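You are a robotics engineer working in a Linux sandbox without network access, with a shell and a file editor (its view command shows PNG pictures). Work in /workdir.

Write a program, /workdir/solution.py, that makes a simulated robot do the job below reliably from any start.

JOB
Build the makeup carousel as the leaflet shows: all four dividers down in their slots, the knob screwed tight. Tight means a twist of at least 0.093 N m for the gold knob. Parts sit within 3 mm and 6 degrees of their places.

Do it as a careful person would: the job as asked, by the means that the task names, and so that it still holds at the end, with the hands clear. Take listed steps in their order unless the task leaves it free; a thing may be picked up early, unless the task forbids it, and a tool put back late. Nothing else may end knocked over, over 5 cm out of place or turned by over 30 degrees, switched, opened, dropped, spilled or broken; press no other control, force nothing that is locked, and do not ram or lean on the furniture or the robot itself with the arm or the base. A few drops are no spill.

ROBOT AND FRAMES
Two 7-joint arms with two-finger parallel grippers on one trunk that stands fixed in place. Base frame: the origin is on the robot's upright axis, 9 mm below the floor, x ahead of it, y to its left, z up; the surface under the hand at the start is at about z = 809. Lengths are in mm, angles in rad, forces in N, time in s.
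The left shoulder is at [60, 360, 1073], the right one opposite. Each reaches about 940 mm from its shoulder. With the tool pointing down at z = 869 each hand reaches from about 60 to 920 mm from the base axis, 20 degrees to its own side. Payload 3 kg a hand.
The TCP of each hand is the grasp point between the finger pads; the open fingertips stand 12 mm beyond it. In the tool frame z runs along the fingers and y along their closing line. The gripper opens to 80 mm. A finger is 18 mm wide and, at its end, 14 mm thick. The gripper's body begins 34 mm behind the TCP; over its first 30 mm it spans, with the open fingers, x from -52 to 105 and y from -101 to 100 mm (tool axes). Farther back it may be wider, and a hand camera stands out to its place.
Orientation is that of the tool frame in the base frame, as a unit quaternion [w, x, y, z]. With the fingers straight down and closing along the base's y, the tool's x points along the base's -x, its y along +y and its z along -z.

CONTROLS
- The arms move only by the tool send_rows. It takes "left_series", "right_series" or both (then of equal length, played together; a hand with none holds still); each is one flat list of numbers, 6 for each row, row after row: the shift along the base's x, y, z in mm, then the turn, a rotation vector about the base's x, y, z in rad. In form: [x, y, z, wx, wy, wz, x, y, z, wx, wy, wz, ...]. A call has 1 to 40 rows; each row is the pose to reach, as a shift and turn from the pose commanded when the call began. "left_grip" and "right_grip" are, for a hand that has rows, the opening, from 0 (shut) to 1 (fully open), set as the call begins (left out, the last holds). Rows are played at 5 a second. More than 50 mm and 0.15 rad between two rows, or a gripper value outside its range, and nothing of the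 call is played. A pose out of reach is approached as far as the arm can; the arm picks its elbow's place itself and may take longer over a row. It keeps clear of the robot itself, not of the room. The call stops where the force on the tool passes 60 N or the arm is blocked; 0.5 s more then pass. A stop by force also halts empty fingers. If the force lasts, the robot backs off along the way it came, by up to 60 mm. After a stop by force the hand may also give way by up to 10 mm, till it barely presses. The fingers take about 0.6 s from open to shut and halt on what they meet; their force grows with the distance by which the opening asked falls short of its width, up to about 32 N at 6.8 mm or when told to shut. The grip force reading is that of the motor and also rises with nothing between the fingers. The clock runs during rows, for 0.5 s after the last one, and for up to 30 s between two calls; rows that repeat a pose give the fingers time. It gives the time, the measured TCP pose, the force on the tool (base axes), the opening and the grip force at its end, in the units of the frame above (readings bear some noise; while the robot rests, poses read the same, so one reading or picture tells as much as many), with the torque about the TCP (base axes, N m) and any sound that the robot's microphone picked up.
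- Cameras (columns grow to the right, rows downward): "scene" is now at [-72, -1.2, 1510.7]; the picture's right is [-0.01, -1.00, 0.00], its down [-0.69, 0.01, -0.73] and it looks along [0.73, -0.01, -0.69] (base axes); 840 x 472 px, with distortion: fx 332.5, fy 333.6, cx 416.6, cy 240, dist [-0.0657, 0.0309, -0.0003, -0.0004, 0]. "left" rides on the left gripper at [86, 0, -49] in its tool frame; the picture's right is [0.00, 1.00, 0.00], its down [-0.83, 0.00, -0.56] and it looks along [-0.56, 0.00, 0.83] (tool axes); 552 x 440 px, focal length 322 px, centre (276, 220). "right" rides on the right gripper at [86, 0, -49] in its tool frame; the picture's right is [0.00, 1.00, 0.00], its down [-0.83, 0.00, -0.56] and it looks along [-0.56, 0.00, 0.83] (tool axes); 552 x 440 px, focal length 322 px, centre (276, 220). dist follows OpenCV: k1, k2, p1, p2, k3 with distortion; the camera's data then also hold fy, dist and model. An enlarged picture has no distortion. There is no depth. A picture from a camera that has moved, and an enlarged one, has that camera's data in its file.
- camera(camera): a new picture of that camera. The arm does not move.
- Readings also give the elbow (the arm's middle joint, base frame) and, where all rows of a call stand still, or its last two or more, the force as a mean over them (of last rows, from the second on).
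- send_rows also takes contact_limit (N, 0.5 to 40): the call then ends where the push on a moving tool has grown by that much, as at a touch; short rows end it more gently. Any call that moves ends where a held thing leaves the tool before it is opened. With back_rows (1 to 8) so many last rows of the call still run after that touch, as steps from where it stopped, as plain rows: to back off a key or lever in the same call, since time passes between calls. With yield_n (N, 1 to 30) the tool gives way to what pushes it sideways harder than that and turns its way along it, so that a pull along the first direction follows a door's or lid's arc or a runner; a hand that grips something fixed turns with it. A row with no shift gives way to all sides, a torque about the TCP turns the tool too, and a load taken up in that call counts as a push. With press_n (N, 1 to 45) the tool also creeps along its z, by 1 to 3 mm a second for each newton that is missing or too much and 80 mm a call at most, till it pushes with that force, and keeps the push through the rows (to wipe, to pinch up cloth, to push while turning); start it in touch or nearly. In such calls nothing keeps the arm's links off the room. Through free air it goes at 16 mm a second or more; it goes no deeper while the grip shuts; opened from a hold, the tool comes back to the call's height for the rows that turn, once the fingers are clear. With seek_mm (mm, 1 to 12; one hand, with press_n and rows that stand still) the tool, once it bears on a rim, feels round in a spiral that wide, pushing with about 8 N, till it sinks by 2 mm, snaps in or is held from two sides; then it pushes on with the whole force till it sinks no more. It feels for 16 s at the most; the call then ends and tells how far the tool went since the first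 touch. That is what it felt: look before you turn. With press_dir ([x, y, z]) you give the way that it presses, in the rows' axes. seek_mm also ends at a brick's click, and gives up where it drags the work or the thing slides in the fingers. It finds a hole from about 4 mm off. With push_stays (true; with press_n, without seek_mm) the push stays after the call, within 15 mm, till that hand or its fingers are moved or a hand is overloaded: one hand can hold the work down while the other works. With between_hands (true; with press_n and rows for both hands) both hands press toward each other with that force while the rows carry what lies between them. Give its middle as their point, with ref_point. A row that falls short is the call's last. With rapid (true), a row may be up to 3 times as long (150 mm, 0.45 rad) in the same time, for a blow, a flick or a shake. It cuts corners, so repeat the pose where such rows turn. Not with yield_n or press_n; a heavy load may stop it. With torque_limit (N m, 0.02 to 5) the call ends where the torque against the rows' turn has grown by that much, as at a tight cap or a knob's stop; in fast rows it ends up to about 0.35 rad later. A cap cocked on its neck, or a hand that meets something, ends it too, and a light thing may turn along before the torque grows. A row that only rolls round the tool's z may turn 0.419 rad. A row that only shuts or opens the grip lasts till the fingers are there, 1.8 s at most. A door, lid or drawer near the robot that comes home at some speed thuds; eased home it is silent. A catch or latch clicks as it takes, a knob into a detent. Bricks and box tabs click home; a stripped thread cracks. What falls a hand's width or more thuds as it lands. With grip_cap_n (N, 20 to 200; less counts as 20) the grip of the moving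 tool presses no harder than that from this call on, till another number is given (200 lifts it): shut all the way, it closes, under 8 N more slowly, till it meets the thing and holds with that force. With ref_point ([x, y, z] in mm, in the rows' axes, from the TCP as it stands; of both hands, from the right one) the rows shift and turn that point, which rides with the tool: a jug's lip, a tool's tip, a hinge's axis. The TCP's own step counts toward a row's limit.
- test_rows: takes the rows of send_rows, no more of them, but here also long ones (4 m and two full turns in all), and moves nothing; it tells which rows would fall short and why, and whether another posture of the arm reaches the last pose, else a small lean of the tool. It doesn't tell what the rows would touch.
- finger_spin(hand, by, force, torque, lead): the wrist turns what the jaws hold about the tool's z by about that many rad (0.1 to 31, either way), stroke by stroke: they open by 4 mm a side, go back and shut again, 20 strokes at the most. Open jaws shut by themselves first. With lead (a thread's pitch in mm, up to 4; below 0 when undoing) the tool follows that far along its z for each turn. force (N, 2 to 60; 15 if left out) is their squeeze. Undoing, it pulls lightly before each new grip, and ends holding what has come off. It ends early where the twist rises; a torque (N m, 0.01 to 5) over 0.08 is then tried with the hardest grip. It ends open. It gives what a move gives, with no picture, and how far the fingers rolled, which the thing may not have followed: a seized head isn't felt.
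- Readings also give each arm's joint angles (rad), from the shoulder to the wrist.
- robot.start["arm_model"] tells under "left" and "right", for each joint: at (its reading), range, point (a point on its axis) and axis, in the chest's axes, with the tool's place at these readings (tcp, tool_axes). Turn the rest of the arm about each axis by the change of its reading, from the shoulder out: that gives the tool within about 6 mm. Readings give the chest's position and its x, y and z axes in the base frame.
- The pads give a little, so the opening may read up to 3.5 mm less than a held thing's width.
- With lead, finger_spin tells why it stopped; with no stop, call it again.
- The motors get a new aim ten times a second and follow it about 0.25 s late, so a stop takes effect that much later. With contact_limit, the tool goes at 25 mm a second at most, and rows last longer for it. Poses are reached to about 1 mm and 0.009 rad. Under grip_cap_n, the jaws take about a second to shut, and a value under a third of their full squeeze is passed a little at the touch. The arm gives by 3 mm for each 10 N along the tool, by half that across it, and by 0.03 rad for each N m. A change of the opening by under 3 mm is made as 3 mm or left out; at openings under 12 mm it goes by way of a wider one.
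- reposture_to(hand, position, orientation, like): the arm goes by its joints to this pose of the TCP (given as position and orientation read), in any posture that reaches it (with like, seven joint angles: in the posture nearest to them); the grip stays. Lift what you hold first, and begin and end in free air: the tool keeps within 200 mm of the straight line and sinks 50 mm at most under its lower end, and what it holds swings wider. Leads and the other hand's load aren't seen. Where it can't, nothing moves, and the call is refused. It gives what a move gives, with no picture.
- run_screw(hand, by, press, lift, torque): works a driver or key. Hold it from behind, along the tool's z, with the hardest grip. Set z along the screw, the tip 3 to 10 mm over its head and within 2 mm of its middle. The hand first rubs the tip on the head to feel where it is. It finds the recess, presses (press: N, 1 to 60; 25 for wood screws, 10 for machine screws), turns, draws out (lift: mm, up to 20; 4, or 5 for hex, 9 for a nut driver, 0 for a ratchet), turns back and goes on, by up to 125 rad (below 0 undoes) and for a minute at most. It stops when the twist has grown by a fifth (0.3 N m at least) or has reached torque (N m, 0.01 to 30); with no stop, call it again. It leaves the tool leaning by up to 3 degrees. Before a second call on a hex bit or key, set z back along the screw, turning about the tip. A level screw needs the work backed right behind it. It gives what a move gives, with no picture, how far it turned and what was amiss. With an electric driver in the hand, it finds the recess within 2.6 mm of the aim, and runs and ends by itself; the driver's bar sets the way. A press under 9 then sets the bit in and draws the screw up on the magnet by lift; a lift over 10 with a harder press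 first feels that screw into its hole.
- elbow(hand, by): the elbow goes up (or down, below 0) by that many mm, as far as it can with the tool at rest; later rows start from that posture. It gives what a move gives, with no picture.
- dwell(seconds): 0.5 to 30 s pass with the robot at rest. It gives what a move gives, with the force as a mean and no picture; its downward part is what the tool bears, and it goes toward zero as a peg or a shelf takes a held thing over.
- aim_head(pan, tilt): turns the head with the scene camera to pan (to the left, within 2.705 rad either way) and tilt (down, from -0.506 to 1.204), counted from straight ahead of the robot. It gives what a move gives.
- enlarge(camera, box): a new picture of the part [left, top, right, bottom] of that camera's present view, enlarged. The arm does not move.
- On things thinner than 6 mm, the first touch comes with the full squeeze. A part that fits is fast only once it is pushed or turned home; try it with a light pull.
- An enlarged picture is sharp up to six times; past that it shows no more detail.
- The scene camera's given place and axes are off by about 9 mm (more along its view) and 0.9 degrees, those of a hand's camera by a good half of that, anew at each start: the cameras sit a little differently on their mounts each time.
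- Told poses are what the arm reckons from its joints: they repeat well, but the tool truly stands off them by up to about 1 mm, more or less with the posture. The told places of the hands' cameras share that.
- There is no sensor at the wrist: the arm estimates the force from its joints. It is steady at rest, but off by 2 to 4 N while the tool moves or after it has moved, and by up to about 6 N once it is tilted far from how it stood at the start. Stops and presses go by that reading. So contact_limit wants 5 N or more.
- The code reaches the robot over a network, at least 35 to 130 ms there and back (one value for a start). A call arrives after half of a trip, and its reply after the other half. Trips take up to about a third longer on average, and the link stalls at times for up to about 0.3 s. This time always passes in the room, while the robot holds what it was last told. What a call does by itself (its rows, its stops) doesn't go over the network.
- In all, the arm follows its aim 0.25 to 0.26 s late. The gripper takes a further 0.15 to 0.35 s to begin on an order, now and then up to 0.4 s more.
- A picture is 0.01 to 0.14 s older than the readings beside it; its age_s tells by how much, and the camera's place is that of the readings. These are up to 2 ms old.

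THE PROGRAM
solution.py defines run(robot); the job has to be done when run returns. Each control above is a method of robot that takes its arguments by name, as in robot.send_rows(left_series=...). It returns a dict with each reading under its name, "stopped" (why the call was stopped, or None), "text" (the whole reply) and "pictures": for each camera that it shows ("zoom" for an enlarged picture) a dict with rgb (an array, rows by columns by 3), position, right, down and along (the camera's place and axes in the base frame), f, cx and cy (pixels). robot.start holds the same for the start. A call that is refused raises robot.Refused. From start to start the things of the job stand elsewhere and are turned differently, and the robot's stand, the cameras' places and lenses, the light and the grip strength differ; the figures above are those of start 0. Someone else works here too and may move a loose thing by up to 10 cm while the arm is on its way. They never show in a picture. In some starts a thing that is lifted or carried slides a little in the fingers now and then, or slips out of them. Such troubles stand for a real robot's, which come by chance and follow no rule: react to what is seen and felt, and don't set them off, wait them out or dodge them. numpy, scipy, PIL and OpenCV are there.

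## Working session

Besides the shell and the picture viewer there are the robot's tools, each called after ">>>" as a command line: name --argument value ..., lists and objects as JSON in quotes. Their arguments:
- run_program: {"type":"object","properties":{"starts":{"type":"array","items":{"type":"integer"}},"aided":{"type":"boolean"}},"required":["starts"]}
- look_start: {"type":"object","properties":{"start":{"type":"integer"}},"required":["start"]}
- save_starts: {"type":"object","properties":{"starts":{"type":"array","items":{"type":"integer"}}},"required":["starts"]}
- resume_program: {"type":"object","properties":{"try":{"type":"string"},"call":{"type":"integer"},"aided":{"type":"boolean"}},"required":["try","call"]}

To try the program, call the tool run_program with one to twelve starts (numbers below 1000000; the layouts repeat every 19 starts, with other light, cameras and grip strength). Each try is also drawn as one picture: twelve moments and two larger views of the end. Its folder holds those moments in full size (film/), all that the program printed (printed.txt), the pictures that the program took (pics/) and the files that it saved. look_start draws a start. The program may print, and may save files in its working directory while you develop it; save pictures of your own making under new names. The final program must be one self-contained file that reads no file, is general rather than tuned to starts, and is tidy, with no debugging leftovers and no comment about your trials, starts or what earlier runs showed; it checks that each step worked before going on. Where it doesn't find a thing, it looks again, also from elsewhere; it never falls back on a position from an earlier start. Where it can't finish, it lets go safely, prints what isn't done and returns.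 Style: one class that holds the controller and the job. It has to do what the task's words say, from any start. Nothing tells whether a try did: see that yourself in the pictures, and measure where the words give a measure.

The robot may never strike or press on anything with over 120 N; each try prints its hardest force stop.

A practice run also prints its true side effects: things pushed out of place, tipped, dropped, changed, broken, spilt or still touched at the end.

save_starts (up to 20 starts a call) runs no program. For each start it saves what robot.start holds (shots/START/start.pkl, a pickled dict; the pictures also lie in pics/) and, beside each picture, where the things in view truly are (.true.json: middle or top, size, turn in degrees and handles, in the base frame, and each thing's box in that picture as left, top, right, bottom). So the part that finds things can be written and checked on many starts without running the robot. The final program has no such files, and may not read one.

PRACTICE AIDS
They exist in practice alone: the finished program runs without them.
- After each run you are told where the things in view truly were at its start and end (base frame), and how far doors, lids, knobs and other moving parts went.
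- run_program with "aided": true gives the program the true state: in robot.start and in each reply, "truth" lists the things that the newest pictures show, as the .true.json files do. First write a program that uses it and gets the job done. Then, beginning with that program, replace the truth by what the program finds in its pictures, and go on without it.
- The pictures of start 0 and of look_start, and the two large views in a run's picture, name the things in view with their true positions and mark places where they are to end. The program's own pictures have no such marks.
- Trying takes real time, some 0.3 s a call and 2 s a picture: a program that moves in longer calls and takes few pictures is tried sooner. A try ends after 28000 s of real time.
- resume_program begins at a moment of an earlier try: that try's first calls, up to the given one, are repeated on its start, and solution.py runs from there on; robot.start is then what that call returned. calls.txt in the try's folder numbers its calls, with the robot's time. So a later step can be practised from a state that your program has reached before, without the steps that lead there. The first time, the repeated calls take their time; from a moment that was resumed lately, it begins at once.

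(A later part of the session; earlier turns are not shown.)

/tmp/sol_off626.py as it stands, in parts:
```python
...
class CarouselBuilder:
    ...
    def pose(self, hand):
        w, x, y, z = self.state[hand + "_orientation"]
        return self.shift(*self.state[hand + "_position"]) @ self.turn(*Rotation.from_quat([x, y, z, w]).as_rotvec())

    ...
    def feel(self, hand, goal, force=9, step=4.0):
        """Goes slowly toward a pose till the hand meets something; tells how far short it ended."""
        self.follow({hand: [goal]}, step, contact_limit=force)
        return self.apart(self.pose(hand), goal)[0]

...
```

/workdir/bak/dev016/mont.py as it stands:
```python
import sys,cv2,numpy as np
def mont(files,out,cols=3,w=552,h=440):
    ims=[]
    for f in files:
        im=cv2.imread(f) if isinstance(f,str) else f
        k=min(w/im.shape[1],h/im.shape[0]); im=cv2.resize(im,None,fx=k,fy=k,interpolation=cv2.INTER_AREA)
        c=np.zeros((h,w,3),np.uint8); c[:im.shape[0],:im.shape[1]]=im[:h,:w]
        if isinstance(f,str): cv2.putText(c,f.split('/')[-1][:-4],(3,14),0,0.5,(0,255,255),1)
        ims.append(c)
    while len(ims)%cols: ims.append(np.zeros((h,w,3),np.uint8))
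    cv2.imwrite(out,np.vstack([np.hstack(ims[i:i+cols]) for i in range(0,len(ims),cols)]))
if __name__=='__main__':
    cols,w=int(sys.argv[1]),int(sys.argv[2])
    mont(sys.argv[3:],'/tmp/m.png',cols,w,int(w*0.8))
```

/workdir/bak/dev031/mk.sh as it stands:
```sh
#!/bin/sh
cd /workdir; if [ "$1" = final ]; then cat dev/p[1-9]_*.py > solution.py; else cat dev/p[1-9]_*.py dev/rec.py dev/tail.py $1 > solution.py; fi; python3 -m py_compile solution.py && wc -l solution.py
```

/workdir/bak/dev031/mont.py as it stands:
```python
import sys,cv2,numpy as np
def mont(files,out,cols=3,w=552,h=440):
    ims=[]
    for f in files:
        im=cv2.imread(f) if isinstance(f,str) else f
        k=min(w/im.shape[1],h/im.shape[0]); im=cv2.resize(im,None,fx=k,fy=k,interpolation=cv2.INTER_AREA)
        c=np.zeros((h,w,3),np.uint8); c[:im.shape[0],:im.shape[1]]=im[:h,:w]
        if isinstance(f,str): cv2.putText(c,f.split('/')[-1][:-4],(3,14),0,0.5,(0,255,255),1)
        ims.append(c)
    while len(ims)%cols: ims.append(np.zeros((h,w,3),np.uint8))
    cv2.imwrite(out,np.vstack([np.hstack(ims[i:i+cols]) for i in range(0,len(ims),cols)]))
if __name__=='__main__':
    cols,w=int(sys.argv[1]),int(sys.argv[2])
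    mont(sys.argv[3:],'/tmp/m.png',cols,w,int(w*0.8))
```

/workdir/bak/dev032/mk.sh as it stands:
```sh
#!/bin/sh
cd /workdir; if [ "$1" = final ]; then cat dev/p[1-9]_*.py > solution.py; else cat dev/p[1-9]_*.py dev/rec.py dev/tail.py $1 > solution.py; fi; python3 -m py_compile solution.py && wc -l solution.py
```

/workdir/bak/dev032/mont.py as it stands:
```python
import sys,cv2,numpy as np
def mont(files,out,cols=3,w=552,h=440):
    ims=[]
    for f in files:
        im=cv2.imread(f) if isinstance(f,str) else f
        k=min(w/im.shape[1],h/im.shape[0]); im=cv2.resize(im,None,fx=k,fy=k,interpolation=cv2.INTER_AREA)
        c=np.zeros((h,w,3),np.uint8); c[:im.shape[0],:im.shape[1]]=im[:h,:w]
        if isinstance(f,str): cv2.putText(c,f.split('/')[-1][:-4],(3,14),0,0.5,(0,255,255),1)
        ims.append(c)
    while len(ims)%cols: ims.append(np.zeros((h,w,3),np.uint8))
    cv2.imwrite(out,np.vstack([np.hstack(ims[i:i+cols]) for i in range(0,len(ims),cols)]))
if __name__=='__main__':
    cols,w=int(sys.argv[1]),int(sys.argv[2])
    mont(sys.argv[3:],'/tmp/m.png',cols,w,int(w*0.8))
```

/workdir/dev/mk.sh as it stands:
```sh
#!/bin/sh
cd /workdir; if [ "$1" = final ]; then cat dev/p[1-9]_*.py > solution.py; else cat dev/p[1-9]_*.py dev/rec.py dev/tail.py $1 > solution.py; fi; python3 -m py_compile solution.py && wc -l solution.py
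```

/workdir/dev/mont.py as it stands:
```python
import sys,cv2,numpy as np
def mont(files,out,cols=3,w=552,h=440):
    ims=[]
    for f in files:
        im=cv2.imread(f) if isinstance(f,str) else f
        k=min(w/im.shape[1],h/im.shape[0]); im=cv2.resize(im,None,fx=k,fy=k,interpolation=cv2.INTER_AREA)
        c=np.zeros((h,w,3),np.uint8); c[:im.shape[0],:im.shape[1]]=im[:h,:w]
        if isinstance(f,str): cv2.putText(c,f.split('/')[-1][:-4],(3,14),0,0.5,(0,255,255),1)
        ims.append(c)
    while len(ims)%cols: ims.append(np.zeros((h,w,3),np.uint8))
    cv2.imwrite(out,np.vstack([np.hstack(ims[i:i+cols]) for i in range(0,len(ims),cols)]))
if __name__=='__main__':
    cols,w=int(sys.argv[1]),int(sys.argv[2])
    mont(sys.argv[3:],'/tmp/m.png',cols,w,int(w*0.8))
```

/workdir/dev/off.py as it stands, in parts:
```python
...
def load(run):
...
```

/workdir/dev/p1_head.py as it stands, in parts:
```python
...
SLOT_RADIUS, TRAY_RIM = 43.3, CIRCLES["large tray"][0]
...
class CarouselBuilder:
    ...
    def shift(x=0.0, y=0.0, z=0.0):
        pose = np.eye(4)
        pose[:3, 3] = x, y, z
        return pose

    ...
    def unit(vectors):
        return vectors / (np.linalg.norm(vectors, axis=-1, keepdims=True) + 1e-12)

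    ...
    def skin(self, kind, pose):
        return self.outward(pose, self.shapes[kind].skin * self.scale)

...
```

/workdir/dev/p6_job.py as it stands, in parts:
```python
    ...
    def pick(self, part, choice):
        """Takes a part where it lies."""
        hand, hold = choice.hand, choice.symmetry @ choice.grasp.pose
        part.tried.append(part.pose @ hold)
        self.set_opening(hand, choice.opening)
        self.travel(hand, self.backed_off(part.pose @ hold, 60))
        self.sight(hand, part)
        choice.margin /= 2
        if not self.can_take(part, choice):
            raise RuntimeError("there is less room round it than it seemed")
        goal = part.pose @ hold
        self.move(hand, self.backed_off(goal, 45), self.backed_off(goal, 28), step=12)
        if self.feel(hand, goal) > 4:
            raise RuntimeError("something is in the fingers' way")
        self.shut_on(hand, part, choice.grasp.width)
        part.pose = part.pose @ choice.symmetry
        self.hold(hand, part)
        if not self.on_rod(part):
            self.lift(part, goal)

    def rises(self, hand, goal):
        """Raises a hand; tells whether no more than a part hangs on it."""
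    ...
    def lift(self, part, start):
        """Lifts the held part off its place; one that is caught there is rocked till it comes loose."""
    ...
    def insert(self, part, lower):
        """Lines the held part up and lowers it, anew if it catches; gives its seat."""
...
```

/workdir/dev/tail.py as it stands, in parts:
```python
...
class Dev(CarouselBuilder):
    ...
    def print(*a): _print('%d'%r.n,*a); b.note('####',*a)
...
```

>>> run_program --starts '[305,306,307,308,309,310,311,312,313,314]'

```text
start 305: the program ran to its end; ended at 6136 s after 1300 calls; force stops 0; side effects: mc divider0 on the floor; picture: runs/041_start305/film.png
truly, at the start (base frame, mm): carousel foot middle [726.0, 11.0, 894.0], turned -87.0 degrees; steel bearing middle [650.0, -140.0, 817.0], turned 120.0 degrees; large carousel tray middle [710.0, 187.0, 837.0], turned -75.0 degrees; gold spacer middle [614.0, -206.0, 832.0], turned -118.0 degrees; small carousel tray middle [765.0, -169.0, 826.0], turned -87.0 degrees; pink lipstick plate middle [763.0, -340.0, 821.0], turned -92.0 degrees; pink divider middle [637.0, 340.0, 835.0], turned -87.0 degrees; pink divider middle [682.0, 343.0, 835.0], turned -87.0 degrees; pink divider middle [728.0, 345.0, 835.0], turned -87.0 degrees; pink divider middle [774.0, 348.0, 835.0], turned -87.0 degrees; gold knob middle [643.0, -273.0, 828.0], turned -163.0 degrees; spare toothbrush head middle [861.0, 319.0, 843.0], turned -87.0 degrees; spare toothbrush head middle [863.0, 289.0, 843.0], turned -87.0 degrees; carousel work board middle [712.0, 10.0, 815.0], turned -87.0 degrees; dabber dish middle [903.0, -265.0, 895.0], slid to -0.0 (shut 0.0, open 4.0)
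truly, at the end (base frame, mm): carousel foot middle [726.0, 11.0, 894.0], turned -87.0 degrees; large carousel tray middle [727.0, 11.0, 859.0], turned -107.0 degrees; gold spacer middle [614.0, -206.0, 832.0], turned -118.0 degrees; small carousel tray middle [765.0, -169.0, 826.0], turned -87.0 degrees; pink lipstick plate middle [750.0, -338.0, 821.0], turned -92.0 degrees; pink divider middle [46.0, 438.0, 7.0], turned 156.0 degrees; pink divider middle [682.0, 343.0, 835.0], turned -87.0 degrees; pink divider middle [728.0, 345.0, 835.0], turned -87.0 degrees; pink divider middle [774.0, 348.0, 835.0], turned -87.0 degrees; gold knob middle [643.0, -273.0, 828.0], turned -163.0 degrees
truly, parts that move: dabber dish slides from 0 (shut) to 4 (open) mm: -0 at the start, -0 to -0 on the way, -0 at the end; nail care drawer slides from 0 (shut) to 425 (open) mm: 0 at the start, 0 to 0 on the way, 0 at the end; makeup drawer slides from 0 (shut) to 425 (open) mm: 0 at the start, 0 to 0 on the way, 0 at the end; roller set lid turns from 0 (shut) to 92 (open) degrees: -0 at the start, -0 to -0 on the way, -0 at the end
divider: it slipped out of the fingers
divider: it slipped out of the fingers
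divider: it is not to be seen
divider: it is not to be seen
divider: the fingers did not close on it
divider: there is less room round it than it seemed
divider: it is no longer where it was
divider: it is no longer where it was
divider: it is no longer where it was
divider: it is no longer where it was
divider: it is no longer where it was
divider: it is no longer where it was
divider: it is no longer where it was
divider: it is no longer where it was
divider: it is no longer where it was
divider: it is no longer where it was
divider: it is no longer where it was
divider: it is no longer where it was
divider: it is no longer where it was
Stopped: the divider could not be fitted. Not done: divider, divider, divider, divider, spacer, small tray, plate, knob.

start 306: the program ran to its end; ended at 1033 s after 442 calls; force stops 0; side effects: none; picture: runs/041_start306/film.png
truly, at the start (base frame, mm): carousel foot middle [661.0, 2.0, 894.0], turned -87.0 degrees; steel bearing middle [603.0, -126.0, 813.0], turned -87.0 degrees; large carousel tray middle [630.0, 197.0, 834.0], turned -34.0 degrees; gold spacer middle [573.0, -190.0, 829.0], turned -19.0 degrees; small carousel tray middle [704.0, -215.0, 823.0], turned 7.0 degrees; pink lipstick plate middle [740.0, -344.0, 817.0], turned -174.0 degrees; pink divider middle [570.0, 346.0, 832.0], turned -87.0 degrees; pink divider middle [618.0, 349.0, 832.0], turned -87.0 degrees; pink divider middle [665.0, 351.0, 832.0], turned -87.0 degrees; pink divider middle [713.0, 353.0, 832.0], turned -87.0 degrees; gold knob middle [561.0, -279.0, 825.0], turned 132.0 degrees; dabber dish middle [836.0, -275.0, 891.0], slid to -0.0 (shut 0.0, open 4.0); polish remover dabber middle [836.0,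 -275.0, 842.0], turned -87.0 degrees; carousel work board middle [646.0, 1.0, 811.0], turned -87.0 degrees; carousel leaflet middle [868.0, 12.0, 943.0], turned -87.0 degrees; gel pot lid middle [842.0, -385.0, 828.0], turned -87.0 degrees
truly, at the end (base frame, mm): carousel foot middle [660.0, 3.0, 894.0], turned -95.0 degrees; large carousel tray middle [660.0, 3.0, 857.0], turned 158.0 degrees; gold spacer middle [660.0, 3.0, 902.0], turned 13.0 degrees; small carousel tray middle [660.0, 3.0, 935.0], turned -1.0 degrees; pink lipstick plate middle [660.0, 3.0, 957.0], turned -177.0 degrees; pink divider middle [644.0, -38.0, 859.0], turned 68.0 degrees; pink divider middle [701.0, -13.0, 859.0], turned 159.0 degrees; pink divider middle [676.0, 43.0, 859.0], turned -112.0 degrees; pink divider middle [618.0, 19.0, 859.0], turned -22.0 degrees; gold knob middle [660.0, 3.0, 983.0], turned -48.0 degrees
truly, parts that move: dabber dish slides from 0 (shut) to 4 (open) mm: -0 at the start, -0 to -0 on the way, -0 at the end; nail care drawer slides from 0 (shut) to 425 (open) mm: 59.3 at the start, 59.3 to 59.3 on the way, 59.3 at the end; makeup drawer slides from 0 (shut) to 425 (open) mm: 0 at the start, 0 to 0 on the way, 0 at the end
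The carousel is built and its knob is tight.

start 307: the program ran to its end; ended at 1135 s after 519 calls; force stops 0; side effects: none; picture: runs/041_start307/film.png
truly, at the start (base frame, mm): carousel foot middle [589.0, 3.0, 881.0], turned 152.0 degrees; steel bearing middle [533.0, -139.0, 803.0], turned -144.0 degrees; large carousel tray middle [559.0, 203.0, 823.0], turned -179.0 degrees; gold spacer middle [569.0, -218.0, 818.0], turned 78.0 degrees; small carousel tray middle [648.0, -158.0, 812.0], turned -86.0 degrees; pink lipstick plate middle [654.0, -380.0, 806.0], turned -175.0 degrees; pink divider middle [512.0, 356.0, 821.0], turned -86.0 degrees; pink divider middle [559.0, 359.0, 821.0], turned -86.0 degrees; pink divider middle [605.0, 362.0, 821.0], turned -86.0 degrees; pink divider middle [651.0, 365.0, 821.0], turned -86.0 degrees; gold knob middle [558.0, -335.0, 814.0], turned -49.0 degrees; spare toothbrush head middle [743.0, 319.0, 829.0], turned -86.0 degrees; dabber dish middle [795.0, -233.0, 881.0], slid to -0.0 (shut 0.0, open 4.0); spare toothbrush head middle [741.0, 349.0, 829.0], turned -86.0 degrees; polish remover dabber middle [795.0, -233.0, 832.0], turned -86.0 degrees; tweezers middle [744.0, 414.0, 794.0], turned -6.0 degrees
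truly, at the end (base frame, mm): carousel foot middle [587.0, 4.0, 881.0], turned 144.0 degrees; large carousel tray middle [587.0, 4.0, 845.0], turned -32.0 degrees; gold spacer middle [587.0, 4.0, 889.0], turned 90.0 degrees; small carousel tray middle [587.0, 4.0, 922.0], turned -94.0 degrees; pink lipstick plate middle [587.0, 4.0, 943.0], turned -175.0 degrees; pink divider middle [624.0, -20.0, 847.0], turned -32.0 degrees; pink divider middle [564.0, -33.0, 847.0], turned 58.0 degrees; pink divider middle [550.0, 27.0, 847.0], turned -33.0 degrees; pink divider middle [611.0, 40.0, 847.0], turned -122.0 degrees; gold knob middle [587.0, 4.0, 968.0], turned 75.0 degrees
truly, parts that move: dabber dish slides from 0 (shut) to 4 (open) mm: -0 at the start, -0 to -0 on the way, -0 at the end; nail care drawer slides from 0 (shut) to 425 (open) mm: 31.2 at the start, 31.2 to 31.2 on the way, 31.2 at the end; wax warmer dial turns from 0 (shut) to 140 (open) degrees: 0 at the start, 0 to 0 on the way, 0 at the end; makeup drawer slides from 0 (shut) to 425 (open) mm: 0 at the start, 0 to 0 on the way, 0 at the end
divider: it slipped out of the fingers
plate: it slipped out of the fingers
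The carousel is built and its knob is tight.

start 308: the program ran to its end; ended at 1103 s after 501 calls; force stops 0; side effects: none; picture: runs/041_start308/film.png
truly, at the start (base frame, mm): carousel foot middle [628.0, -63.0, 882.0], turned -95.0 degrees; steel bearing middle [513.0, -161.0, 805.0], turned 36.0 degrees; large carousel tray middle [637.0, 114.0, 824.0], turned -83.0 degrees; gold spacer middle [522.0, -460.0, 820.0], turned -144.0 degrees; small carousel tray middle [640.0, -248.0, 814.0], turned -95.0 degrees; pink lipstick plate middle [641.0, -434.0, 808.0], turned -113.0 degrees; pink divider middle [587.0, 278.0, 822.0], turned -95.0 degrees; pink divider middle [633.0, 274.0, 822.0], turned -95.0 degrees; pink divider middle [678.0, 270.0, 822.0], turned -95.0 degrees; pink divider middle [724.0, 266.0, 822.0], turned -95.0 degrees; gold knob middle [521.0, -40.0, 816.0], turned 11.0 degrees; dabber dish middle [765.0, -354.0, 883.0], slid to -0.0 (shut 0.0, open 4.0); polish remover dabber middle [765.0, -354.0, 834.0], turned -95.0 degrees; carousel leaflet middle [833.0, -74.0, 922.0], turned -95.0 degrees; spare toothbrush head middle [807.0, 230.0, 831.0], turned -95.0 degrees; carousel work board middle [613.0, -62.0, 802.0], turned -95.0 degrees
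truly, at the end (base frame, mm): carousel foot middle [611.0, -75.0, 882.0], turned -98.0 degrees; large carousel tray middle [611.0, -76.0, 846.0], turned 112.0 degrees; gold spacer middle [611.0, -76.0, 890.0], turned -126.0 degrees; small carousel tray middle [611.0, -75.0, 922.0], turned -109.0 degrees; pink lipstick plate middle [611.0, -76.0, 944.0], turned -116.0 degrees; pink divider middle [652.0, -59.0, 848.0], turned -158.0 degrees; pink divider middle [627.0, -115.0, 848.0], turned 112.0 degrees; pink divider middle [571.0, -91.0, 848.0], turned 22.0 degrees; pink divider middle [596.0, -37.0, 848.0], turned -68.0 degrees; gold knob middle [611.0, -75.0, 968.0], turned -11.0 degrees; dabber dish middle [765.0, -354.0, 883.0], slid to -0.0 (shut 0.0, open 4.0)
truly, parts that move: dabber dish slides from 0 (shut) to 4 (open) mm: -0 at the start, -0 to -0 on the way, -0 at the end; nail care drawer slides from 0 (shut) to 425 (open) mm: 0 at the start, 0 to 0 on the way, 0 at the end; makeup drawer slides from 0 (shut) to 425 (open) mm: 0 at the start, 0 to 0 on the way, 0 at the end
survey: the foot is not to be seen
knob: the other hand cannot take it as it is held
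The carousel is built and its knob is tight.

start 309: the program ran to its end; ended at 1026 s after 443 calls; force stops 0; side effects: none; picture: runs/041_start309/film.png
truly, at the start (base frame, mm): carousel foot middle [690.0, 50.0, 900.0], turned -84.0 degrees; steel bearing middle [792.0, -262.0, 821.0], turned 94.0 degrees; large carousel tray middle [618.0, 217.0, 841.0], turned 111.0 degrees; gold spacer middle [699.0, -292.0, 837.0], turned -168.0 degrees; small carousel tray middle [738.0, -131.0, 831.0], turned -84.0 degrees; pink lipstick plate middle [756.0, -382.0, 823.0], turned -84.0 degrees; pink divider middle [583.0, 381.0, 839.0], turned -84.0 degrees; pink divider middle [629.0, 386.0, 839.0], turned -84.0 degrees; pink divider middle [676.0, 391.0, 839.0], turned -84.0 degrees; pink divider middle [722.0, 395.0, 839.0], turned -84.0 degrees; gold knob middle [610.0, -342.0, 833.0], turned 33.0 degrees; dabber dish middle [880.0, -217.0, 899.0], slid to -0.0 (shut 0.0, open 4.0); carousel work board middle [676.0, 48.0, 819.0], turned -84.0 degrees; polish remover dabber middle [880.0, -217.0, 851.0], turned -84.0 degrees; carousel leaflet middle [892.0, 71.0, 932.0], turned -84.0 degrees; gel pot lid middle [891.0, -327.0, 836.0], turned -84.0 degrees
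truly, at the end (base frame, mm): carousel foot middle [688.0, 54.0, 900.0], turned -95.0 degrees; large carousel tray middle [688.0, 54.0, 864.0], turned -109.0 degrees; gold spacer middle [688.0, 54.0, 908.0], turned -127.0 degrees; small carousel tray middle [688.0, 54.0, 941.0], turned -93.0 degrees; pink lipstick plate middle [689.0, 54.0, 962.0], turned -84.0 degrees; pink divider middle [674.0, 13.0, 866.0], turned 71.0 degrees; pink divider middle [730.0, 39.0, 866.0], turned 161.0 degrees; pink divider middle [703.0, 95.0, 866.0], turned -109.0 degrees; pink divider middle [648.0, 68.0, 866.0], turned -19.0 degrees; gold knob middle [688.0, 54.0, 987.0], turned 144.0 degrees
truly, parts that move: dabber dish slides from 0 (shut) to 4 (open) mm: -0 at the start, -0 to -0 on the way, -0 at the end; nail care drawer slides from 0 (shut) to 425 (open) mm: 0 at the start, 0 to 0 on the way, 0 at the end; makeup drawer slides from 0 (shut) to 425 (open) mm: 0 at the start, 0 to 0 on the way, 0 at the end
The carousel is built and its knob is tight.

start 310: the program ran to its end; ended at 1031 s after 449 calls; force stops 0; side effects: none; picture: runs/041_start310/film.png
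truly, at the start (base frame, mm): carousel foot middle [566.0, -74.0, 883.0], turned -94.0 degrees; steel bearing middle [457.0, -89.0, 805.0], turned 2.0 degrees; large carousel tray middle [581.0, 94.0, 825.0], turned 165.0 degrees; gold spacer middle [551.0, -363.0, 820.0], turned -30.0 degrees; small carousel tray middle [582.0, -258.0, 814.0], turned -94.0 degrees; pink lipstick plate middle [566.0, -510.0, 806.0], turned -60.0 degrees; pink divider middle [519.0, 265.0, 823.0], turned -94.0 degrees; pink divider middle [565.0, 262.0, 823.0], turned -94.0 degrees; pink divider middle [611.0, 259.0, 823.0], turned -94.0 degrees; pink divider middle [657.0, 255.0, 823.0], turned -94.0 degrees; gold knob middle [467.0, -278.0, 816.0], turned 61.0 degrees; dabber dish middle [707.0, -370.0, 883.0], slid to -0.0 (shut 0.0, open 4.0); polish remover dabber middle [707.0, -370.0, 835.0], turned -94.0 degrees; carousel leaflet middle [771.0, -89.0, 932.0], turned -94.0 degrees; spare toothbrush head middle [740.0, 214.0, 831.0], turned -94.0 degrees; spare toothbrush head middle [737.0, 184.0, 831.0], turned -94.0 degrees
truly, at the end (base frame, mm): carousel foot middle [566.0, -73.0, 883.0], turned -101.0 degrees; large carousel tray middle [566.0, -73.0, 847.0], turned -32.0 degrees; gold spacer middle [566.0, -73.0, 890.0], turned -31.0 degrees; small carousel tray middle [566.0, -73.0, 923.0], turned -101.0 degrees; pink lipstick plate middle [566.0, -73.0, 944.0], turned -66.0 degrees; pink divider middle [544.0, -109.0, 849.0], turned 58.0 degrees; pink divider middle [603.0, -96.0, 849.0], turned 148.0 degrees; pink divider middle [589.0, -36.0, 849.0], turned -121.0 degrees; pink divider middle [530.0, -51.0, 849.0], turned -32.0 degrees; gold knob middle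 [566.0, -73.0, 968.0], turned 137.0 degrees; third false fingernail middle [691.0, -580.0, 813.0], turned -94.0 degrees; second false fingernail middle [693.0, -564.0, 813.0], turned -94.0 degrees; fourth false fingernail middle [690.0, -596.0, 813.0], turned -94.0 degrees; first false fingernail middle [694.0, -548.0, 813.0], turned -94.0 degrees; fifth false fingernail middle [689.0, -612.0, 813.0], turned -94.0 degrees; dabber dish middle [707.0, -370.0, 883.0], slid to -0.0 (shut 0.0, open 4.0)
truly, parts that move: dabber dish slides from 0 (shut) to 4 (open) mm: -0 at the start, -0 to -0 on the way, -0 at the end; makeup mirror head turns from 0 (shut) to 40 (open) degrees: 0 at the start, 0 to 0 on the way, 0 at the end; nail care drawer slides from 0 (shut) to 425 (open) mm: 0 at the start, 0 to 0 on the way, 0 at the end; wax warmer dial turns from 0 (shut) to 140 (open) degrees: 0 at the start, 0 to 0 on the way, 0 at the end; makeup drawer slides from 0 (shut) to 425 (open) mm: 0 at the start, 0 to 0 on the way, 0 at the end
The carousel is built and its knob is tight.

start 311: the program ran to its end; ended at 1013 s after 440 calls; force stops 0; side effects: none; picture: runs/041_start311/film.png
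truly, at the start (base frame, mm): carousel foot middle [735.0, -119.0, 885.0], turned -107.0 degrees; steel bearing middle [643.0, -263.0, 809.0], turned -157.0 degrees; large carousel tray middle [697.0, 84.0, 828.0], turned 10.0 degrees; gold spacer middle [700.0, -552.0, 816.0], turned -90.0 degrees; small carousel tray middle [742.0, -294.0, 818.0], turned -93.0 degrees; pink lipstick plate middle [698.0, -455.0, 812.0], turned -11.0 degrees; pink divider middle [670.0, 224.0, 826.0], turned -93.0 degrees; pink divider middle [716.0, 222.0, 826.0], turned -93.0 degrees; pink divider middle [761.0, 219.0, 826.0], turned -93.0 degrees; pink divider middle [807.0, 217.0, 826.0], turned -93.0 degrees; gold knob middle [611.0, -191.0, 819.0], turned -106.0 degrees; carousel work board middle [709.0, -111.0, 806.0], turned -93.0 degrees
truly, at the end (base frame, mm): carousel foot middle [736.0, -120.0, 885.0], turned -111.0 degrees; large carousel tray middle [736.0, -121.0, 850.0], turned 80.0 degrees; gold spacer middle [736.0, -120.0, 893.0], turned -61.0 degrees; small carousel tray middle [736.0, -121.0, 925.0], turned -100.0 degrees; pink lipstick plate middle [736.0, -121.0, 946.0], turned -8.0 degrees; pink divider middle [729.0, -163.0, 852.0], turned 80.0 degrees; pink divider middle [778.0, -128.0, 852.0], turned 170.0 degrees; pink divider middle [743.0, -80.0, 852.0], turned -100.0 degrees; pink divider middle [695.0, -114.0, 852.0], turned -10.0 degrees; gold knob middle [736.0, -120.0, 970.0], turned -19.0 degrees
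truly, parts that move: dabber dish slides from 0 (shut) to 4 (open) mm: -0 at the start, -0 to -0 on the way, -0 at the end; nail care drawer slides from 0 (shut) to 425 (open) mm: 58.6 at the start, 58.6 to 58.6 on the way, 58.6 at the end; makeup drawer slides from 0 (shut) to 425 (open) mm: 0 at the start, 0 to 0 on the way, 0 at the end
The carousel is built and its knob is tight.

start 312: the program ran to its end; ended at 1169 s after 519 calls; force stops 0; side effects: none; picture: runs/041_start312/film.png
truly, at the start (base frame, mm): carousel foot middle [730.0, 40.0, 890.0], turned -84.0 degrees; steel bearing middle [620.0, -9.0, 811.0], turned 57.0 degrees; large carousel tray middle [692.0, 234.0, 831.0], turned -149.0 degrees; gold spacer middle [678.0, -357.0, 826.0], turned 83.0 degrees; small carousel tray middle [703.0, -162.0, 820.0], turned -170.0 degrees; pink lipstick plate middle [764.0, -305.0, 815.0], turned 14.0 degrees; pink divider middle [623.0, 372.0, 829.0], turned -84.0 degrees; pink divider middle [670.0, 376.0, 829.0], turned -84.0 degrees; pink divider middle [716.0, 381.0, 829.0], turned -84.0 degrees; pink divider middle [763.0, 386.0, 829.0], turned -84.0 degrees; gold knob middle [752.0, -61.0, 822.0], turned -85.0 degrees
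truly, at the end (base frame, mm): carousel foot middle [732.0, 40.0, 890.0], turned -86.0 degrees; large carousel tray middle [731.0, 40.0, 853.0], turned 27.0 degrees; gold spacer middle [731.0, 41.0, 897.0], turned 141.0 degrees; small carousel tray middle [731.0, 40.0, 930.0], turned -170.0 degrees; pink lipstick plate middle [731.0, 40.0, 952.0], turned 9.0 degrees; pink divider middle [752.0, 0.0, 855.0], turned 117.0 degrees; pink divider middle [770.0, 59.0, 855.0], turned 27.0 degrees; pink divider middle [694.0, 21.0, 855.0], turned 27.0 degrees; pink divider middle [712.0, 79.0, 855.0], turned -63.0 degrees; gold knob middle [732.0, 40.0, 977.0], turned -71.0 degrees
truly, parts that move: dabber dish slides from 0 (shut) to 4 (open) mm: -0 at the start, -0 to -0 on the way, -0 at the end; nail care drawer slides from 0 (shut) to 425 (open) mm: 0 at the start, 0 to 0 on the way, 0 at the end; face powder lid turns from 0 (shut) to 120 (open) degrees: -0 at the start, -0 to -0 on the way, -0 at the end; makeup drawer slides from 0 (shut) to 425 (open) mm: 42.1 at the start, 42.1 to 42.1 on the way, 42.1 at the end; first aid drawer slides from 0 (shut) to 425 (open) mm: 47.4 at the start, 47.4 to 47.4 on the way, 47.4 at the end
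divider: it slipped out of the fingers
knob: the other hand cannot take it as it is held
The carousel is built and its knob is tight.

start 313: the program ran to its end; ended at 1028 s after 447 calls; force stops 0; side effects: none; picture: runs/041_start313/film.png
truly, at the start (base frame, mm): carousel foot middle [473.0, 40.0, 893.0], turned 167.0 degrees; steel bearing middle [437.0, -349.0, 816.0], turned -148.0 degrees; large carousel tray middle [502.0, 232.0, 835.0], turned -109.0 degrees; gold spacer middle [469.0, -223.0, 831.0], turned -53.0 degrees; small carousel tray middle [572.0, -157.0, 825.0], turned -91.0 degrees; pink lipstick plate middle [592.0, -357.0, 819.0], turned -172.0 degrees; pink divider middle [482.0, 358.0, 833.0], turned -91.0 degrees; pink divider middle [528.0, 357.0, 833.0], turned -91.0 degrees; pink divider middle [573.0, 356.0, 833.0], turned -91.0 degrees; pink divider middle [619.0, 355.0, 833.0], turned -91.0 degrees; gold knob middle [579.0, -81.0, 827.0], turned -3.0 degrees; dabber dish middle [711.0, -271.0, 894.0], slid to -0.0 (shut 0.0, open 4.0); carousel leaflet middle [756.0, 13.0, 929.0], turned -91.0 degrees; polish remover dabber middle [711.0, -271.0, 845.0], turned -91.0 degrees; carousel work board middle [533.0, 24.0, 814.0], turned -91.0 degrees; gel pot lid middle [710.0, -381.0, 831.0], turned -91.0 degrees
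truly, at the end (base frame, mm): carousel foot middle [474.0, 37.0, 893.0], turned 155.0 degrees; large carousel tray middle [474.0, 36.0, 857.0], turned 32.0 degrees; gold spacer middle [474.0, 36.0, 900.0], turned -38.0 degrees; small carousel tray middle [474.0, 36.0, 932.0], turned -97.0 degrees; pink lipstick plate middle [474.0, 36.0, 953.0], turned 178.0 degrees; pink divider middle [437.0, 13.0, 859.0], turned 32.0 degrees; pink divider middle [497.0, 1.0, 859.0], turned 122.0 degrees; pink divider middle [451.0, 73.0, 859.0], turned -57.0 degrees; pink divider middle [509.0, 58.0, 859.0], turned -148.0 degrees; gold knob middle [474.0, 37.0, 978.0], turned 46.0 degrees; dabber dish middle [711.0, -271.0, 894.0], slid to -0.0 (shut 0.0, open 4.0); spare toothbrush head middle [708.0, 314.0, 842.0], turned -91.0 degrees; gel pot lid middle [710.0, -381.0, 831.0], turned -91.0 degrees; spare toothbrush head middle [707.0, 284.0, 842.0], turned -91.0 degrees; first false fingernail middle [709.0, -449.0, 824.0], turned -91.0 degrees; second false fingernail middle [709.0, -465.0, 824.0], turned -91.0 degrees
truly, parts that move: dabber dish slides from 0 (shut) to 4 (open) mm: -0 at the start, -0 to -0 on the way, -0 at the end; nail care drawer slides from 0 (shut) to 425 (open) mm: 0 at the start, 0 to 0 on the way, 0 at the end; makeup drawer slides from 0 (shut) to 425 (open) mm: 38.2 at the start, 38.2 to 38.2 on the way, 38.2 at the end; makeup mirror head turns from 0 (shut) to 40 (open) degrees: 0 at the start, 0 to 0 on the way, 0 at the end
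The carousel is built and its knob is tight.

start 314: the program ran to its end; ended at 1064 s after 467 calls; force stops 0; side effects: none; picture: runs/041_start314/film.png
truly, at the start (base frame, mm): carousel foot middle [597.0, -83.0, 898.0], turned -91.0 degrees; steel bearing middle [504.0, -211.0, 819.0], turned 21.0 degrees; large carousel tray middle [577.0, 124.0, 839.0], turned 175.0 degrees; gold spacer middle [472.0, -419.0, 835.0], turned 111.0 degrees; small carousel tray middle [624.0, -269.0, 829.0], turned -91.0 degrees; pink lipstick plate middle [646.0, -404.0, 823.0], turned 14.0 degrees; pink divider middle [527.0, 259.0, 837.0], turned -91.0 degrees; pink divider middle [574.0, 259.0, 837.0], turned -91.0 degrees; pink divider middle [621.0, 258.0, 837.0], turned -91.0 degrees; pink divider middle [668.0, 258.0, 837.0], turned -91.0 degrees; gold knob middle [643.0, -563.0, 823.0], turned -93.0 degrees; spare toothbrush head middle [751.0, 186.0, 845.0], turned -91.0 degrees; spare toothbrush head middle [751.0, 216.0, 845.0], turned -91.0 degrees; tweezers middle [762.0, 291.0, 810.0], turned -11.0 degrees; carousel leaflet middle [802.0, -85.0, 949.0], turned -91.0 degrees; eyelash curler middle [827.0, 275.0, 810.0], turned 7.0 degrees
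truly, at the end (base frame, mm): carousel foot middle [597.0, -83.0, 898.0], turned -93.0 degrees; large carousel tray middle [598.0, -83.0, 862.0], turned -26.0 degrees; gold spacer middle [598.0, -83.0, 906.0], turned 154.0 degrees; small carousel tray middle [598.0, -83.0, 939.0], turned -93.0 degrees; pink lipstick plate middle [597.0, -83.0, 960.0], turned 8.0 degrees; pink divider middle [579.0, -121.0, 864.0], turned 64.0 degrees; pink divider middle [637.0, -102.0, 864.0], turned 154.0 degrees; pink divider middle [617.0, -43.0, 864.0], turned -116.0 degrees; pink divider middle [558.0, -64.0, 864.0], turned -26.0 degrees; gold knob middle [597.0, -83.0, 985.0], turned 135.0 degrees; dabber dish middle [756.0, -369.0, 897.0], slid to -0.0 (shut 0.0, open 4.0)
truly, parts that move: dabber dish slides from 0 (shut) to 4 (open) mm: -0 at the start, -0 to -0 on the way, -0 at the end; nail care drawer slides from 0 (shut) to 425 (open) mm: 0 at the start, 0 to 0 on the way, 0 at the end; makeup drawer slides from 0 (shut) to 425 (open) mm: 36.9 at the start, 36.9 to 36.9 on the way, 36.9 at the end
The carousel is built and its knob is tight.
```

```bash
cd /workdir && awk '$1>=105 && $1<=235' runs/041_start305/calls.txt | awk '{printf "%s:%d%s ", $1,$2,substr($4,1,1)}'; python3 - <<'E'
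import sys,cv2
sys.path.insert(0,'dev')
from mont import mont
ims=[]
for s in range(305,315):
    im=cv2.imread(f'runs/041_start{s}/film.png')[600:1000,709:1211].copy(); cv2.putText(im,str(s),(5,390),0,1,(0,0,255),2); ims.append(im)
import glob
out=[]
for s in range(305,315):
    P=sorted(glob.glob(f'runs/041_start{s}/pics/*.png'),key=lambda p:int(p.split('/')[-1].split('_')[0]))
    for p in P[::-1]:
        im=cv2.imread(p)
        if im.shape[1]/im.shape[0]>1.6: break
    h,w=im.shape[:2]; im=im[:,w//2-h//2:w//2+h//2].copy(); cv2.putText(im,str(s),(5,30),0,1,(0,0,255),2); out.append(im)
mont(out,'/tmp/m.png',5,290,290)
E
```

```text
105:206t 106:207s 107:210s 108:214s 109:214e 110:216s 111:218s 112:220s 113:220s 114:222s 115:222e 116:222e 117:226t 118:229s 119:230s 120:234s 121:235s 122:236e 123:236e 124:236e 125:243e 126:243e 127:243e 128:264s 129:266s 130:266e 131:270s 132:270e 133:274s 134:274e 135:278t 136:279s 137:282s 138:285s 139:285e 140:287s 141:290s 142:291s 143:292s 144:294s 145:295t 146:295t 147:298s 148:298t 149:298e 150:298e 151:298e 152:301s 153:304s 154:311s 155:314s 156:314c 157:314e 158:316s 159:317s 160:318s 161:320s 162:321s 163:322s 164:326s 165:331s 166:332s 167:332e 168:332e 169:335t 170:344s 171:345s 172:347s 173:351s 174:353s 175:359r 176:360e 177:360e 178:360e 179:367e 180:367e 181:367e 182:383s 183:386s 184:386e 185:390s 186:390e 187:394s 188:394e 189:427s 190:431s 191:431e 192:435s 193:435e 194:439s 195:439e 196:472s 197:476s 198:476e 199:480s 200:480e 201:484s 202:484e 203:517s 204:519r 205:522s 206:522e 207:526s 208:526e 209:530s 210:531e 211:564s 212:566s 213:566e 214:570s 215:570e 216:574s 217:574e 218:607s 219:610s 220:610e 221:614s 222:614e 223:618s 224:620r 225:620e 226:653s 227:656s 228:656e 229:659s 230:660e 231:664s 232:664e 233:697s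 234:699s 235:699e 
```

View /tmp/m.png

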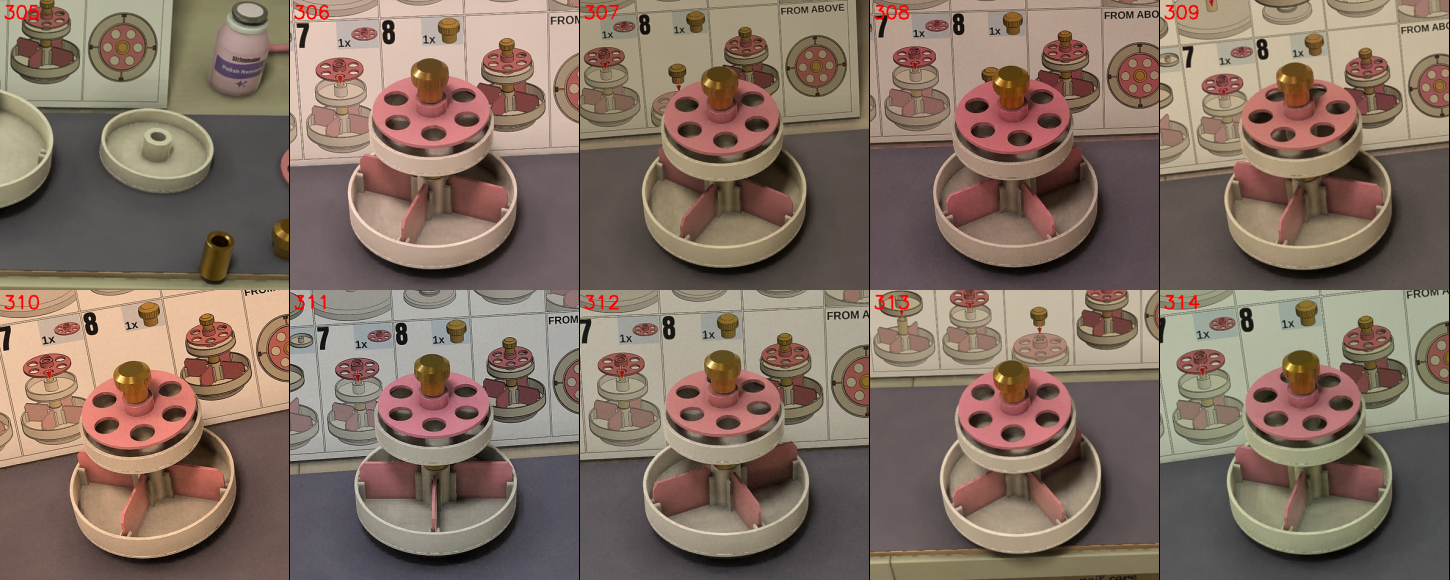

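```bash
cd /workdir && python3 - <<'E'
import glob,sys,json
sys.path.insert(0,'dev')
from mont import mont
d='runs/041_start305/'
calls=[l.split() for l in open(d+'calls.txt')]
pc=[c for c in calls if c[3] in('camera','enlarge')]
pics=sorted((p for p in glob.glob(d+'pics/*.png') if '/000_' not in p),key=lambda p:int(p.split('/')[-1].split('_')[0]))
print(len(pc),len(pics))
m={int(c[0]):p for c,p in zip(pc,pics)}
K=(139,149,156,157,167,168)
mont([m[k] for k in K],'/tmp/m.png',3,430,330)
for k in K: print(k,json.load(open(m[k][:-3]+'json')).get('position'))
E
```

```text
551 551
139 [554.3, 234.7, 934.5]
149 [-71.1, 7.9, 1513.0]
156 [592.9, 187.0, 994.8]
157 [701.8, 99.1, 1063.7]
167 [-71.1, 7.9, 1513.0]
168 [348.5, 497.7, 1136.2]
```

View /tmp/m.png

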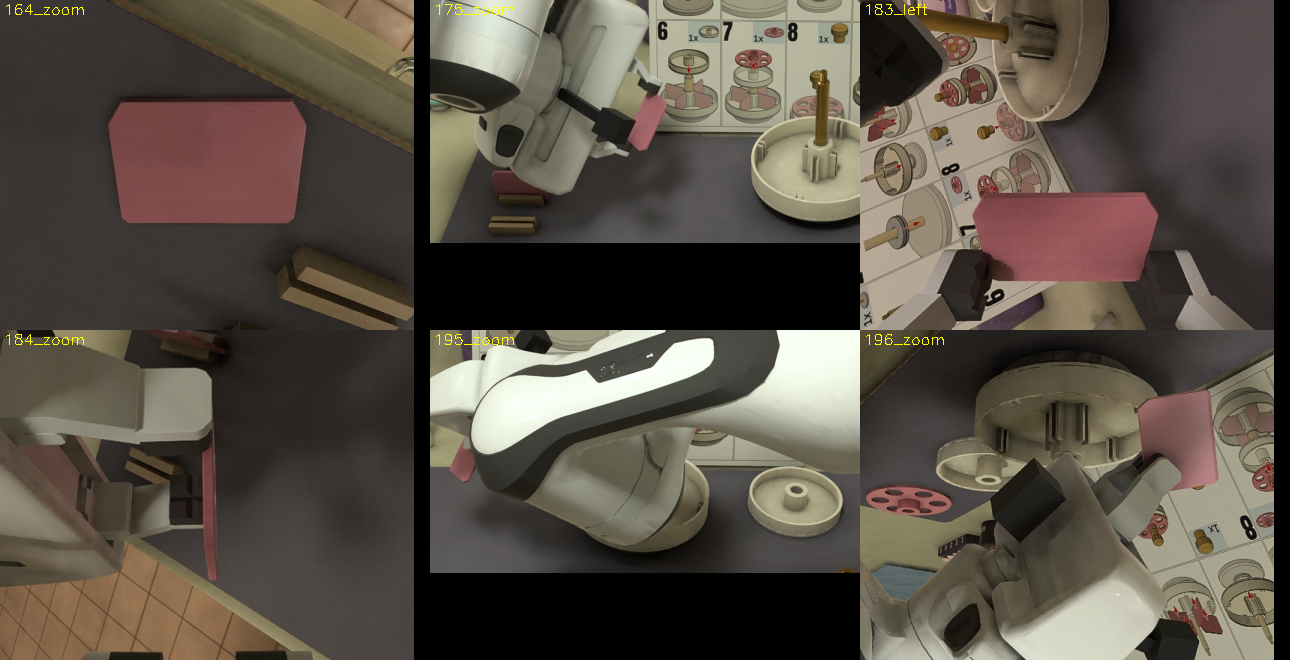

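```bash
cd /workdir && python3 - <<'E'
import glob,sys,json,cv2,numpy as np
sys.path.insert(0,'dev')
from mont import mont
d='runs/041_start308/'
calls=[l.split() for l in open(d+'calls.txt')]
pc=[c for c in calls if c[3] in('camera','enlarge')]
pics=sorted((p for p in glob.glob(d+'pics/*.png') if '/000_' not in p),key=lambda p:int(p.split('/')[-1].split('_')[0]))
m={int(c[0]):p for c,p in zip(pc,pics)}
K=[k for k in m if 18<=k<=33][:6]; out=[]
for k in K:
    j=json.load(open(m[k][:-3]+'json')); im=cv2.imread(m[k]); R=np.c_[j['right'],j['down'],j['along']]
    for xy,c in(((628,-63),(0,0,255)),((611,-75),(0,255,0))):
        P=(np.array([[*xy,813],[*xy,963]])-j['position'])@R; q=(P[:,:2]/P[:,2:]*j['f']+(j['cx'],j['cy'])).astype(int)
        cv2.line(im,tuple(map(int,q[0])),tuple(map(int,q[1])),c,2)
    cv2.putText(im,str(k),(5,40),0,1.3,(0,0,255),2); out.append(im); print(k,j['position'])
mont(out,'/tmp/m.png',3,420,300)
E
cmp solution.py bak/final041.py && cmp solution.py runs/041_start314/solution.py && echo final-in-place
```

```text
18 [-73.6, -13.6, 1509.8]
19 [-73.6, -13.6, 1509.8]
22 [469.7, -12.6, 1068.8]
24 [617.6, 103.7, 1067.5]
28 [469.4, -112.9, 1068.1]
30 [616.7, -229.2, 1067.9]
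final-in-place
```

View /tmp/m.png

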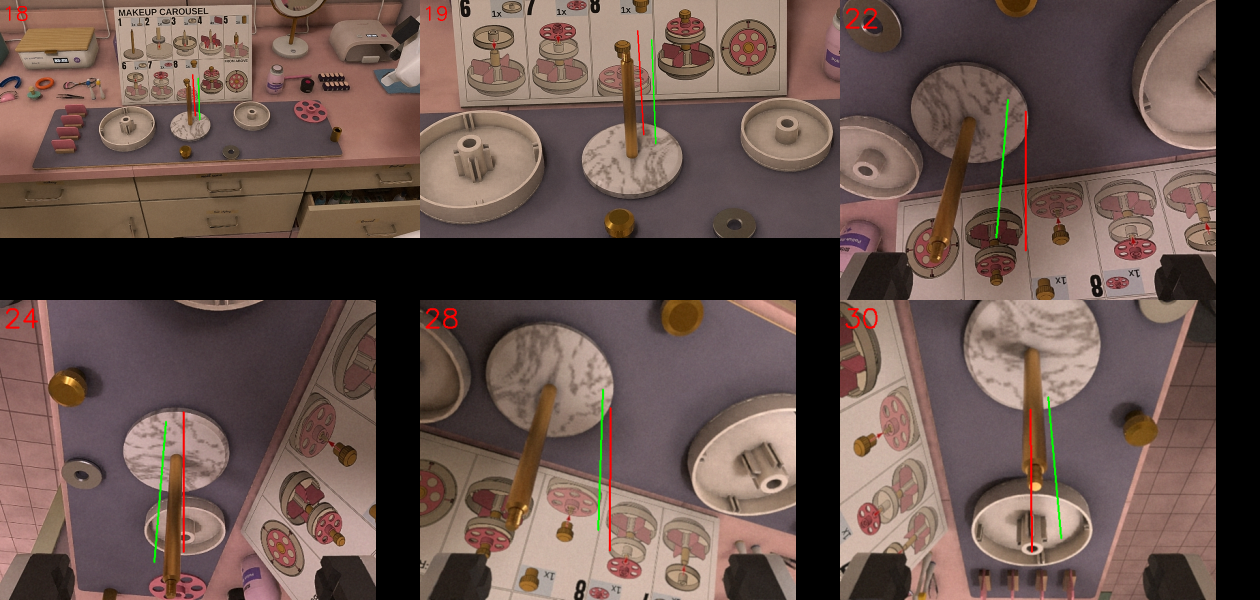

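```bash
cd /workdir && python3 - <<'E'
import glob,sys,json,cv2,numpy as np
d='runs/041_start308/'
calls=[l.split() for l in open(d+'calls.txt')]
pc=[c for c in calls if c[3] in('camera','enlarge')]
pics=sorted((p for p in glob.glob(d+'pics/*.png') if '/000_' not in p),key=lambda p:int(p.split('/')[-1].split('_')[0]))
last=None
for c,p in zip(pc,pics):
    j=json.load(open(p[:-3]+'json'))
    if j['position'][2]<1400: continue
    h,w=cv2.imread(p).shape[:2]; r=np.c_[j['right'],j['down'],j['along']]@[w/2-j['cx'],h/2-j['cy'],j['f']]
    q=(j['position']+r*(900-j['position'][2])/r[2])[:2].round()
    if abs(q[1]+80)<90 and q[0]>575 and (last is None or abs(q-last).max()>5): print(c[0],c[1],p[-12:-4],q,round(j['f'])); last=q
print(' '.join(c[0]+c[3][0] for c in calls[55:150]))
E
```

```text
63 111.5 077_zoom [ 590. -103.] 1684
359 659.1 401_zoom [582. -59.] 1662
462 910.5 510_zoom [670. -65.] 1875
476 1039.1 526_zoom [582. -59.] 1662
486 1061.2 536_zoom [663. -64.] 1875
499 1103.1 550_zoom [582. -60.] 1673
56s 57s 58s 59e 60s 61e 62s 63e 64e 65e 66e 67e 68e 69t 70s 71s 72s 73e 74s 75s 76s 77s 78s 79e 80e 81t 82s 83e 84e 85c 86s 87s 88s 89s 90s 91s 92s 93s 94s 95e 96e 97e 98e 99e 100e 101e 102e 103e 104t 105s 106s 107r 108s 109e 110s 111s 112s 113s 114s 115e 116e 117t 118s 119s 120e 121e 122e 123s 124s 125s 126s 127s 128s 129s 130s 131s 132e 133e 134e 135e 136e 137e 138e 139e 140e 141t 142s 143s 144s 145e 146s 147s 148s 149s 150s
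```

```bash
cd /workdir && python3 - <<'E'
import glob,sys,json,cv2,numpy as np
sys.path.insert(0,'dev')
from mont import mont
d='runs/041_start308/'
calls=[l.split() for l in open(d+'calls.txt')]
pc=[c for c in calls if c[3] in('camera','enlarge')]
pics=sorted((p for p in glob.glob(d+'pics/*.png') if '/000_' not in p),key=lambda p:int(p.split('/')[-1].split('_')[0]))
S=[]
for c,p in zip(pc,pics):
    j=json.load(open(p[:-3]+'json'))
    if j['position'][2]>1400 and 1600<j['f']<1750 and 315<int(c[0])<362: S.append((int(c[0]),p))
print([k for k,_ in S]); print(' '.join(c[0]+c[3][0]+str(int(float(c[1]))) for c in calls[325:360]))
out=[]
for k,p in S[-5:]:
    im=cv2.imread(p); h,w=im.shape[:2]; im=im[:,w//2-h//2-60:w//2+h//2].copy(); cv2.putText(im,str(k),(5,40),0,1.3,(0,0,255),2); out.append(im)
mont(out,'/tmp/m.png',5,280,250)
E
```

```text
[320, 330, 333, 336, 337, 349, 353, 359]
326s608 327s609 328s614 329s616 330e616 331e616 332e616 333e623 334e623 335e623 336e630 337e630 338e630 339t632 340s633 341s636 342s640 343e640 344s642 345s645 346s646 347s647 348s649 349e649 350e649 351t654 352s657 353e657 354e657 355c658 356e658 357e658 358c658 359e659 360e659
```

View /tmp/m.png

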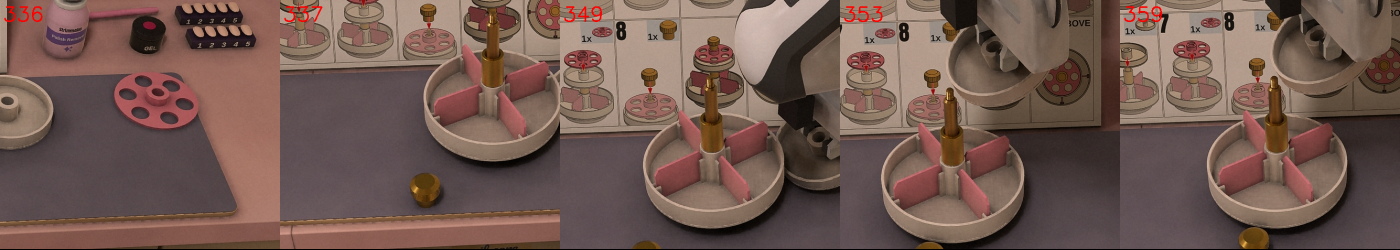

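```bash
cd /workdir && mkdir -p bak/dev041 && cp dev/p[1-6]_*.py bak/dev041/ && python3 - <<'E'
def sub(f,a,b):
    s=open(f).read(); assert s.count(a)==1,(f,a,s.count(a)); open(f,'w').write(s.replace(a,b))
sub('dev/p6_job.py','''            self.lift(part, goal)

''','''            self.lift(part, self.draw_clear(part, goal))

    def draw_clear(self, part, start):
        """Draws the held part out from under the large tray, if it reaches there; gives the hand's pose then."""
        offsets = self.skin(part.kind, part.pose) - self.tray.pose[:3, 3]
        overlap = TRAY_RIM[0] * self.scale + 6 - np.linalg.norm(offsets[:, :2], axis=1).min()
        if not (self.tray.fitted and overlap > 0 and offsets[:, 2].min() < -5):
            return start
        goal = self.shift(*overlap * self.unit(offsets[:, :2].mean(0)), 1) @ start
        self.feel(part.hand, goal)
        return goal

''')
E
cat > /tmp/extra.py <<'E'


class Probe(Dev):
    def add(s,part):
        if part.kind=='plate': raise RuntimeError('practice ends')
        super().add(part); print('done',part.kind,s.foot.pose[:2,3].round())
    def draw_clear(s,part,start):
        r=super().draw_clear(part,start)
        if r is not start: print('drew',part.kind,(r-start)[:3,3].round(1))
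        return r
Dev=Probe
E
sh dev/mk.sh /tmp/extra.py; awk 'length>120' dev/p[1-6]_*.py
```

```text
1854 solution.py
```

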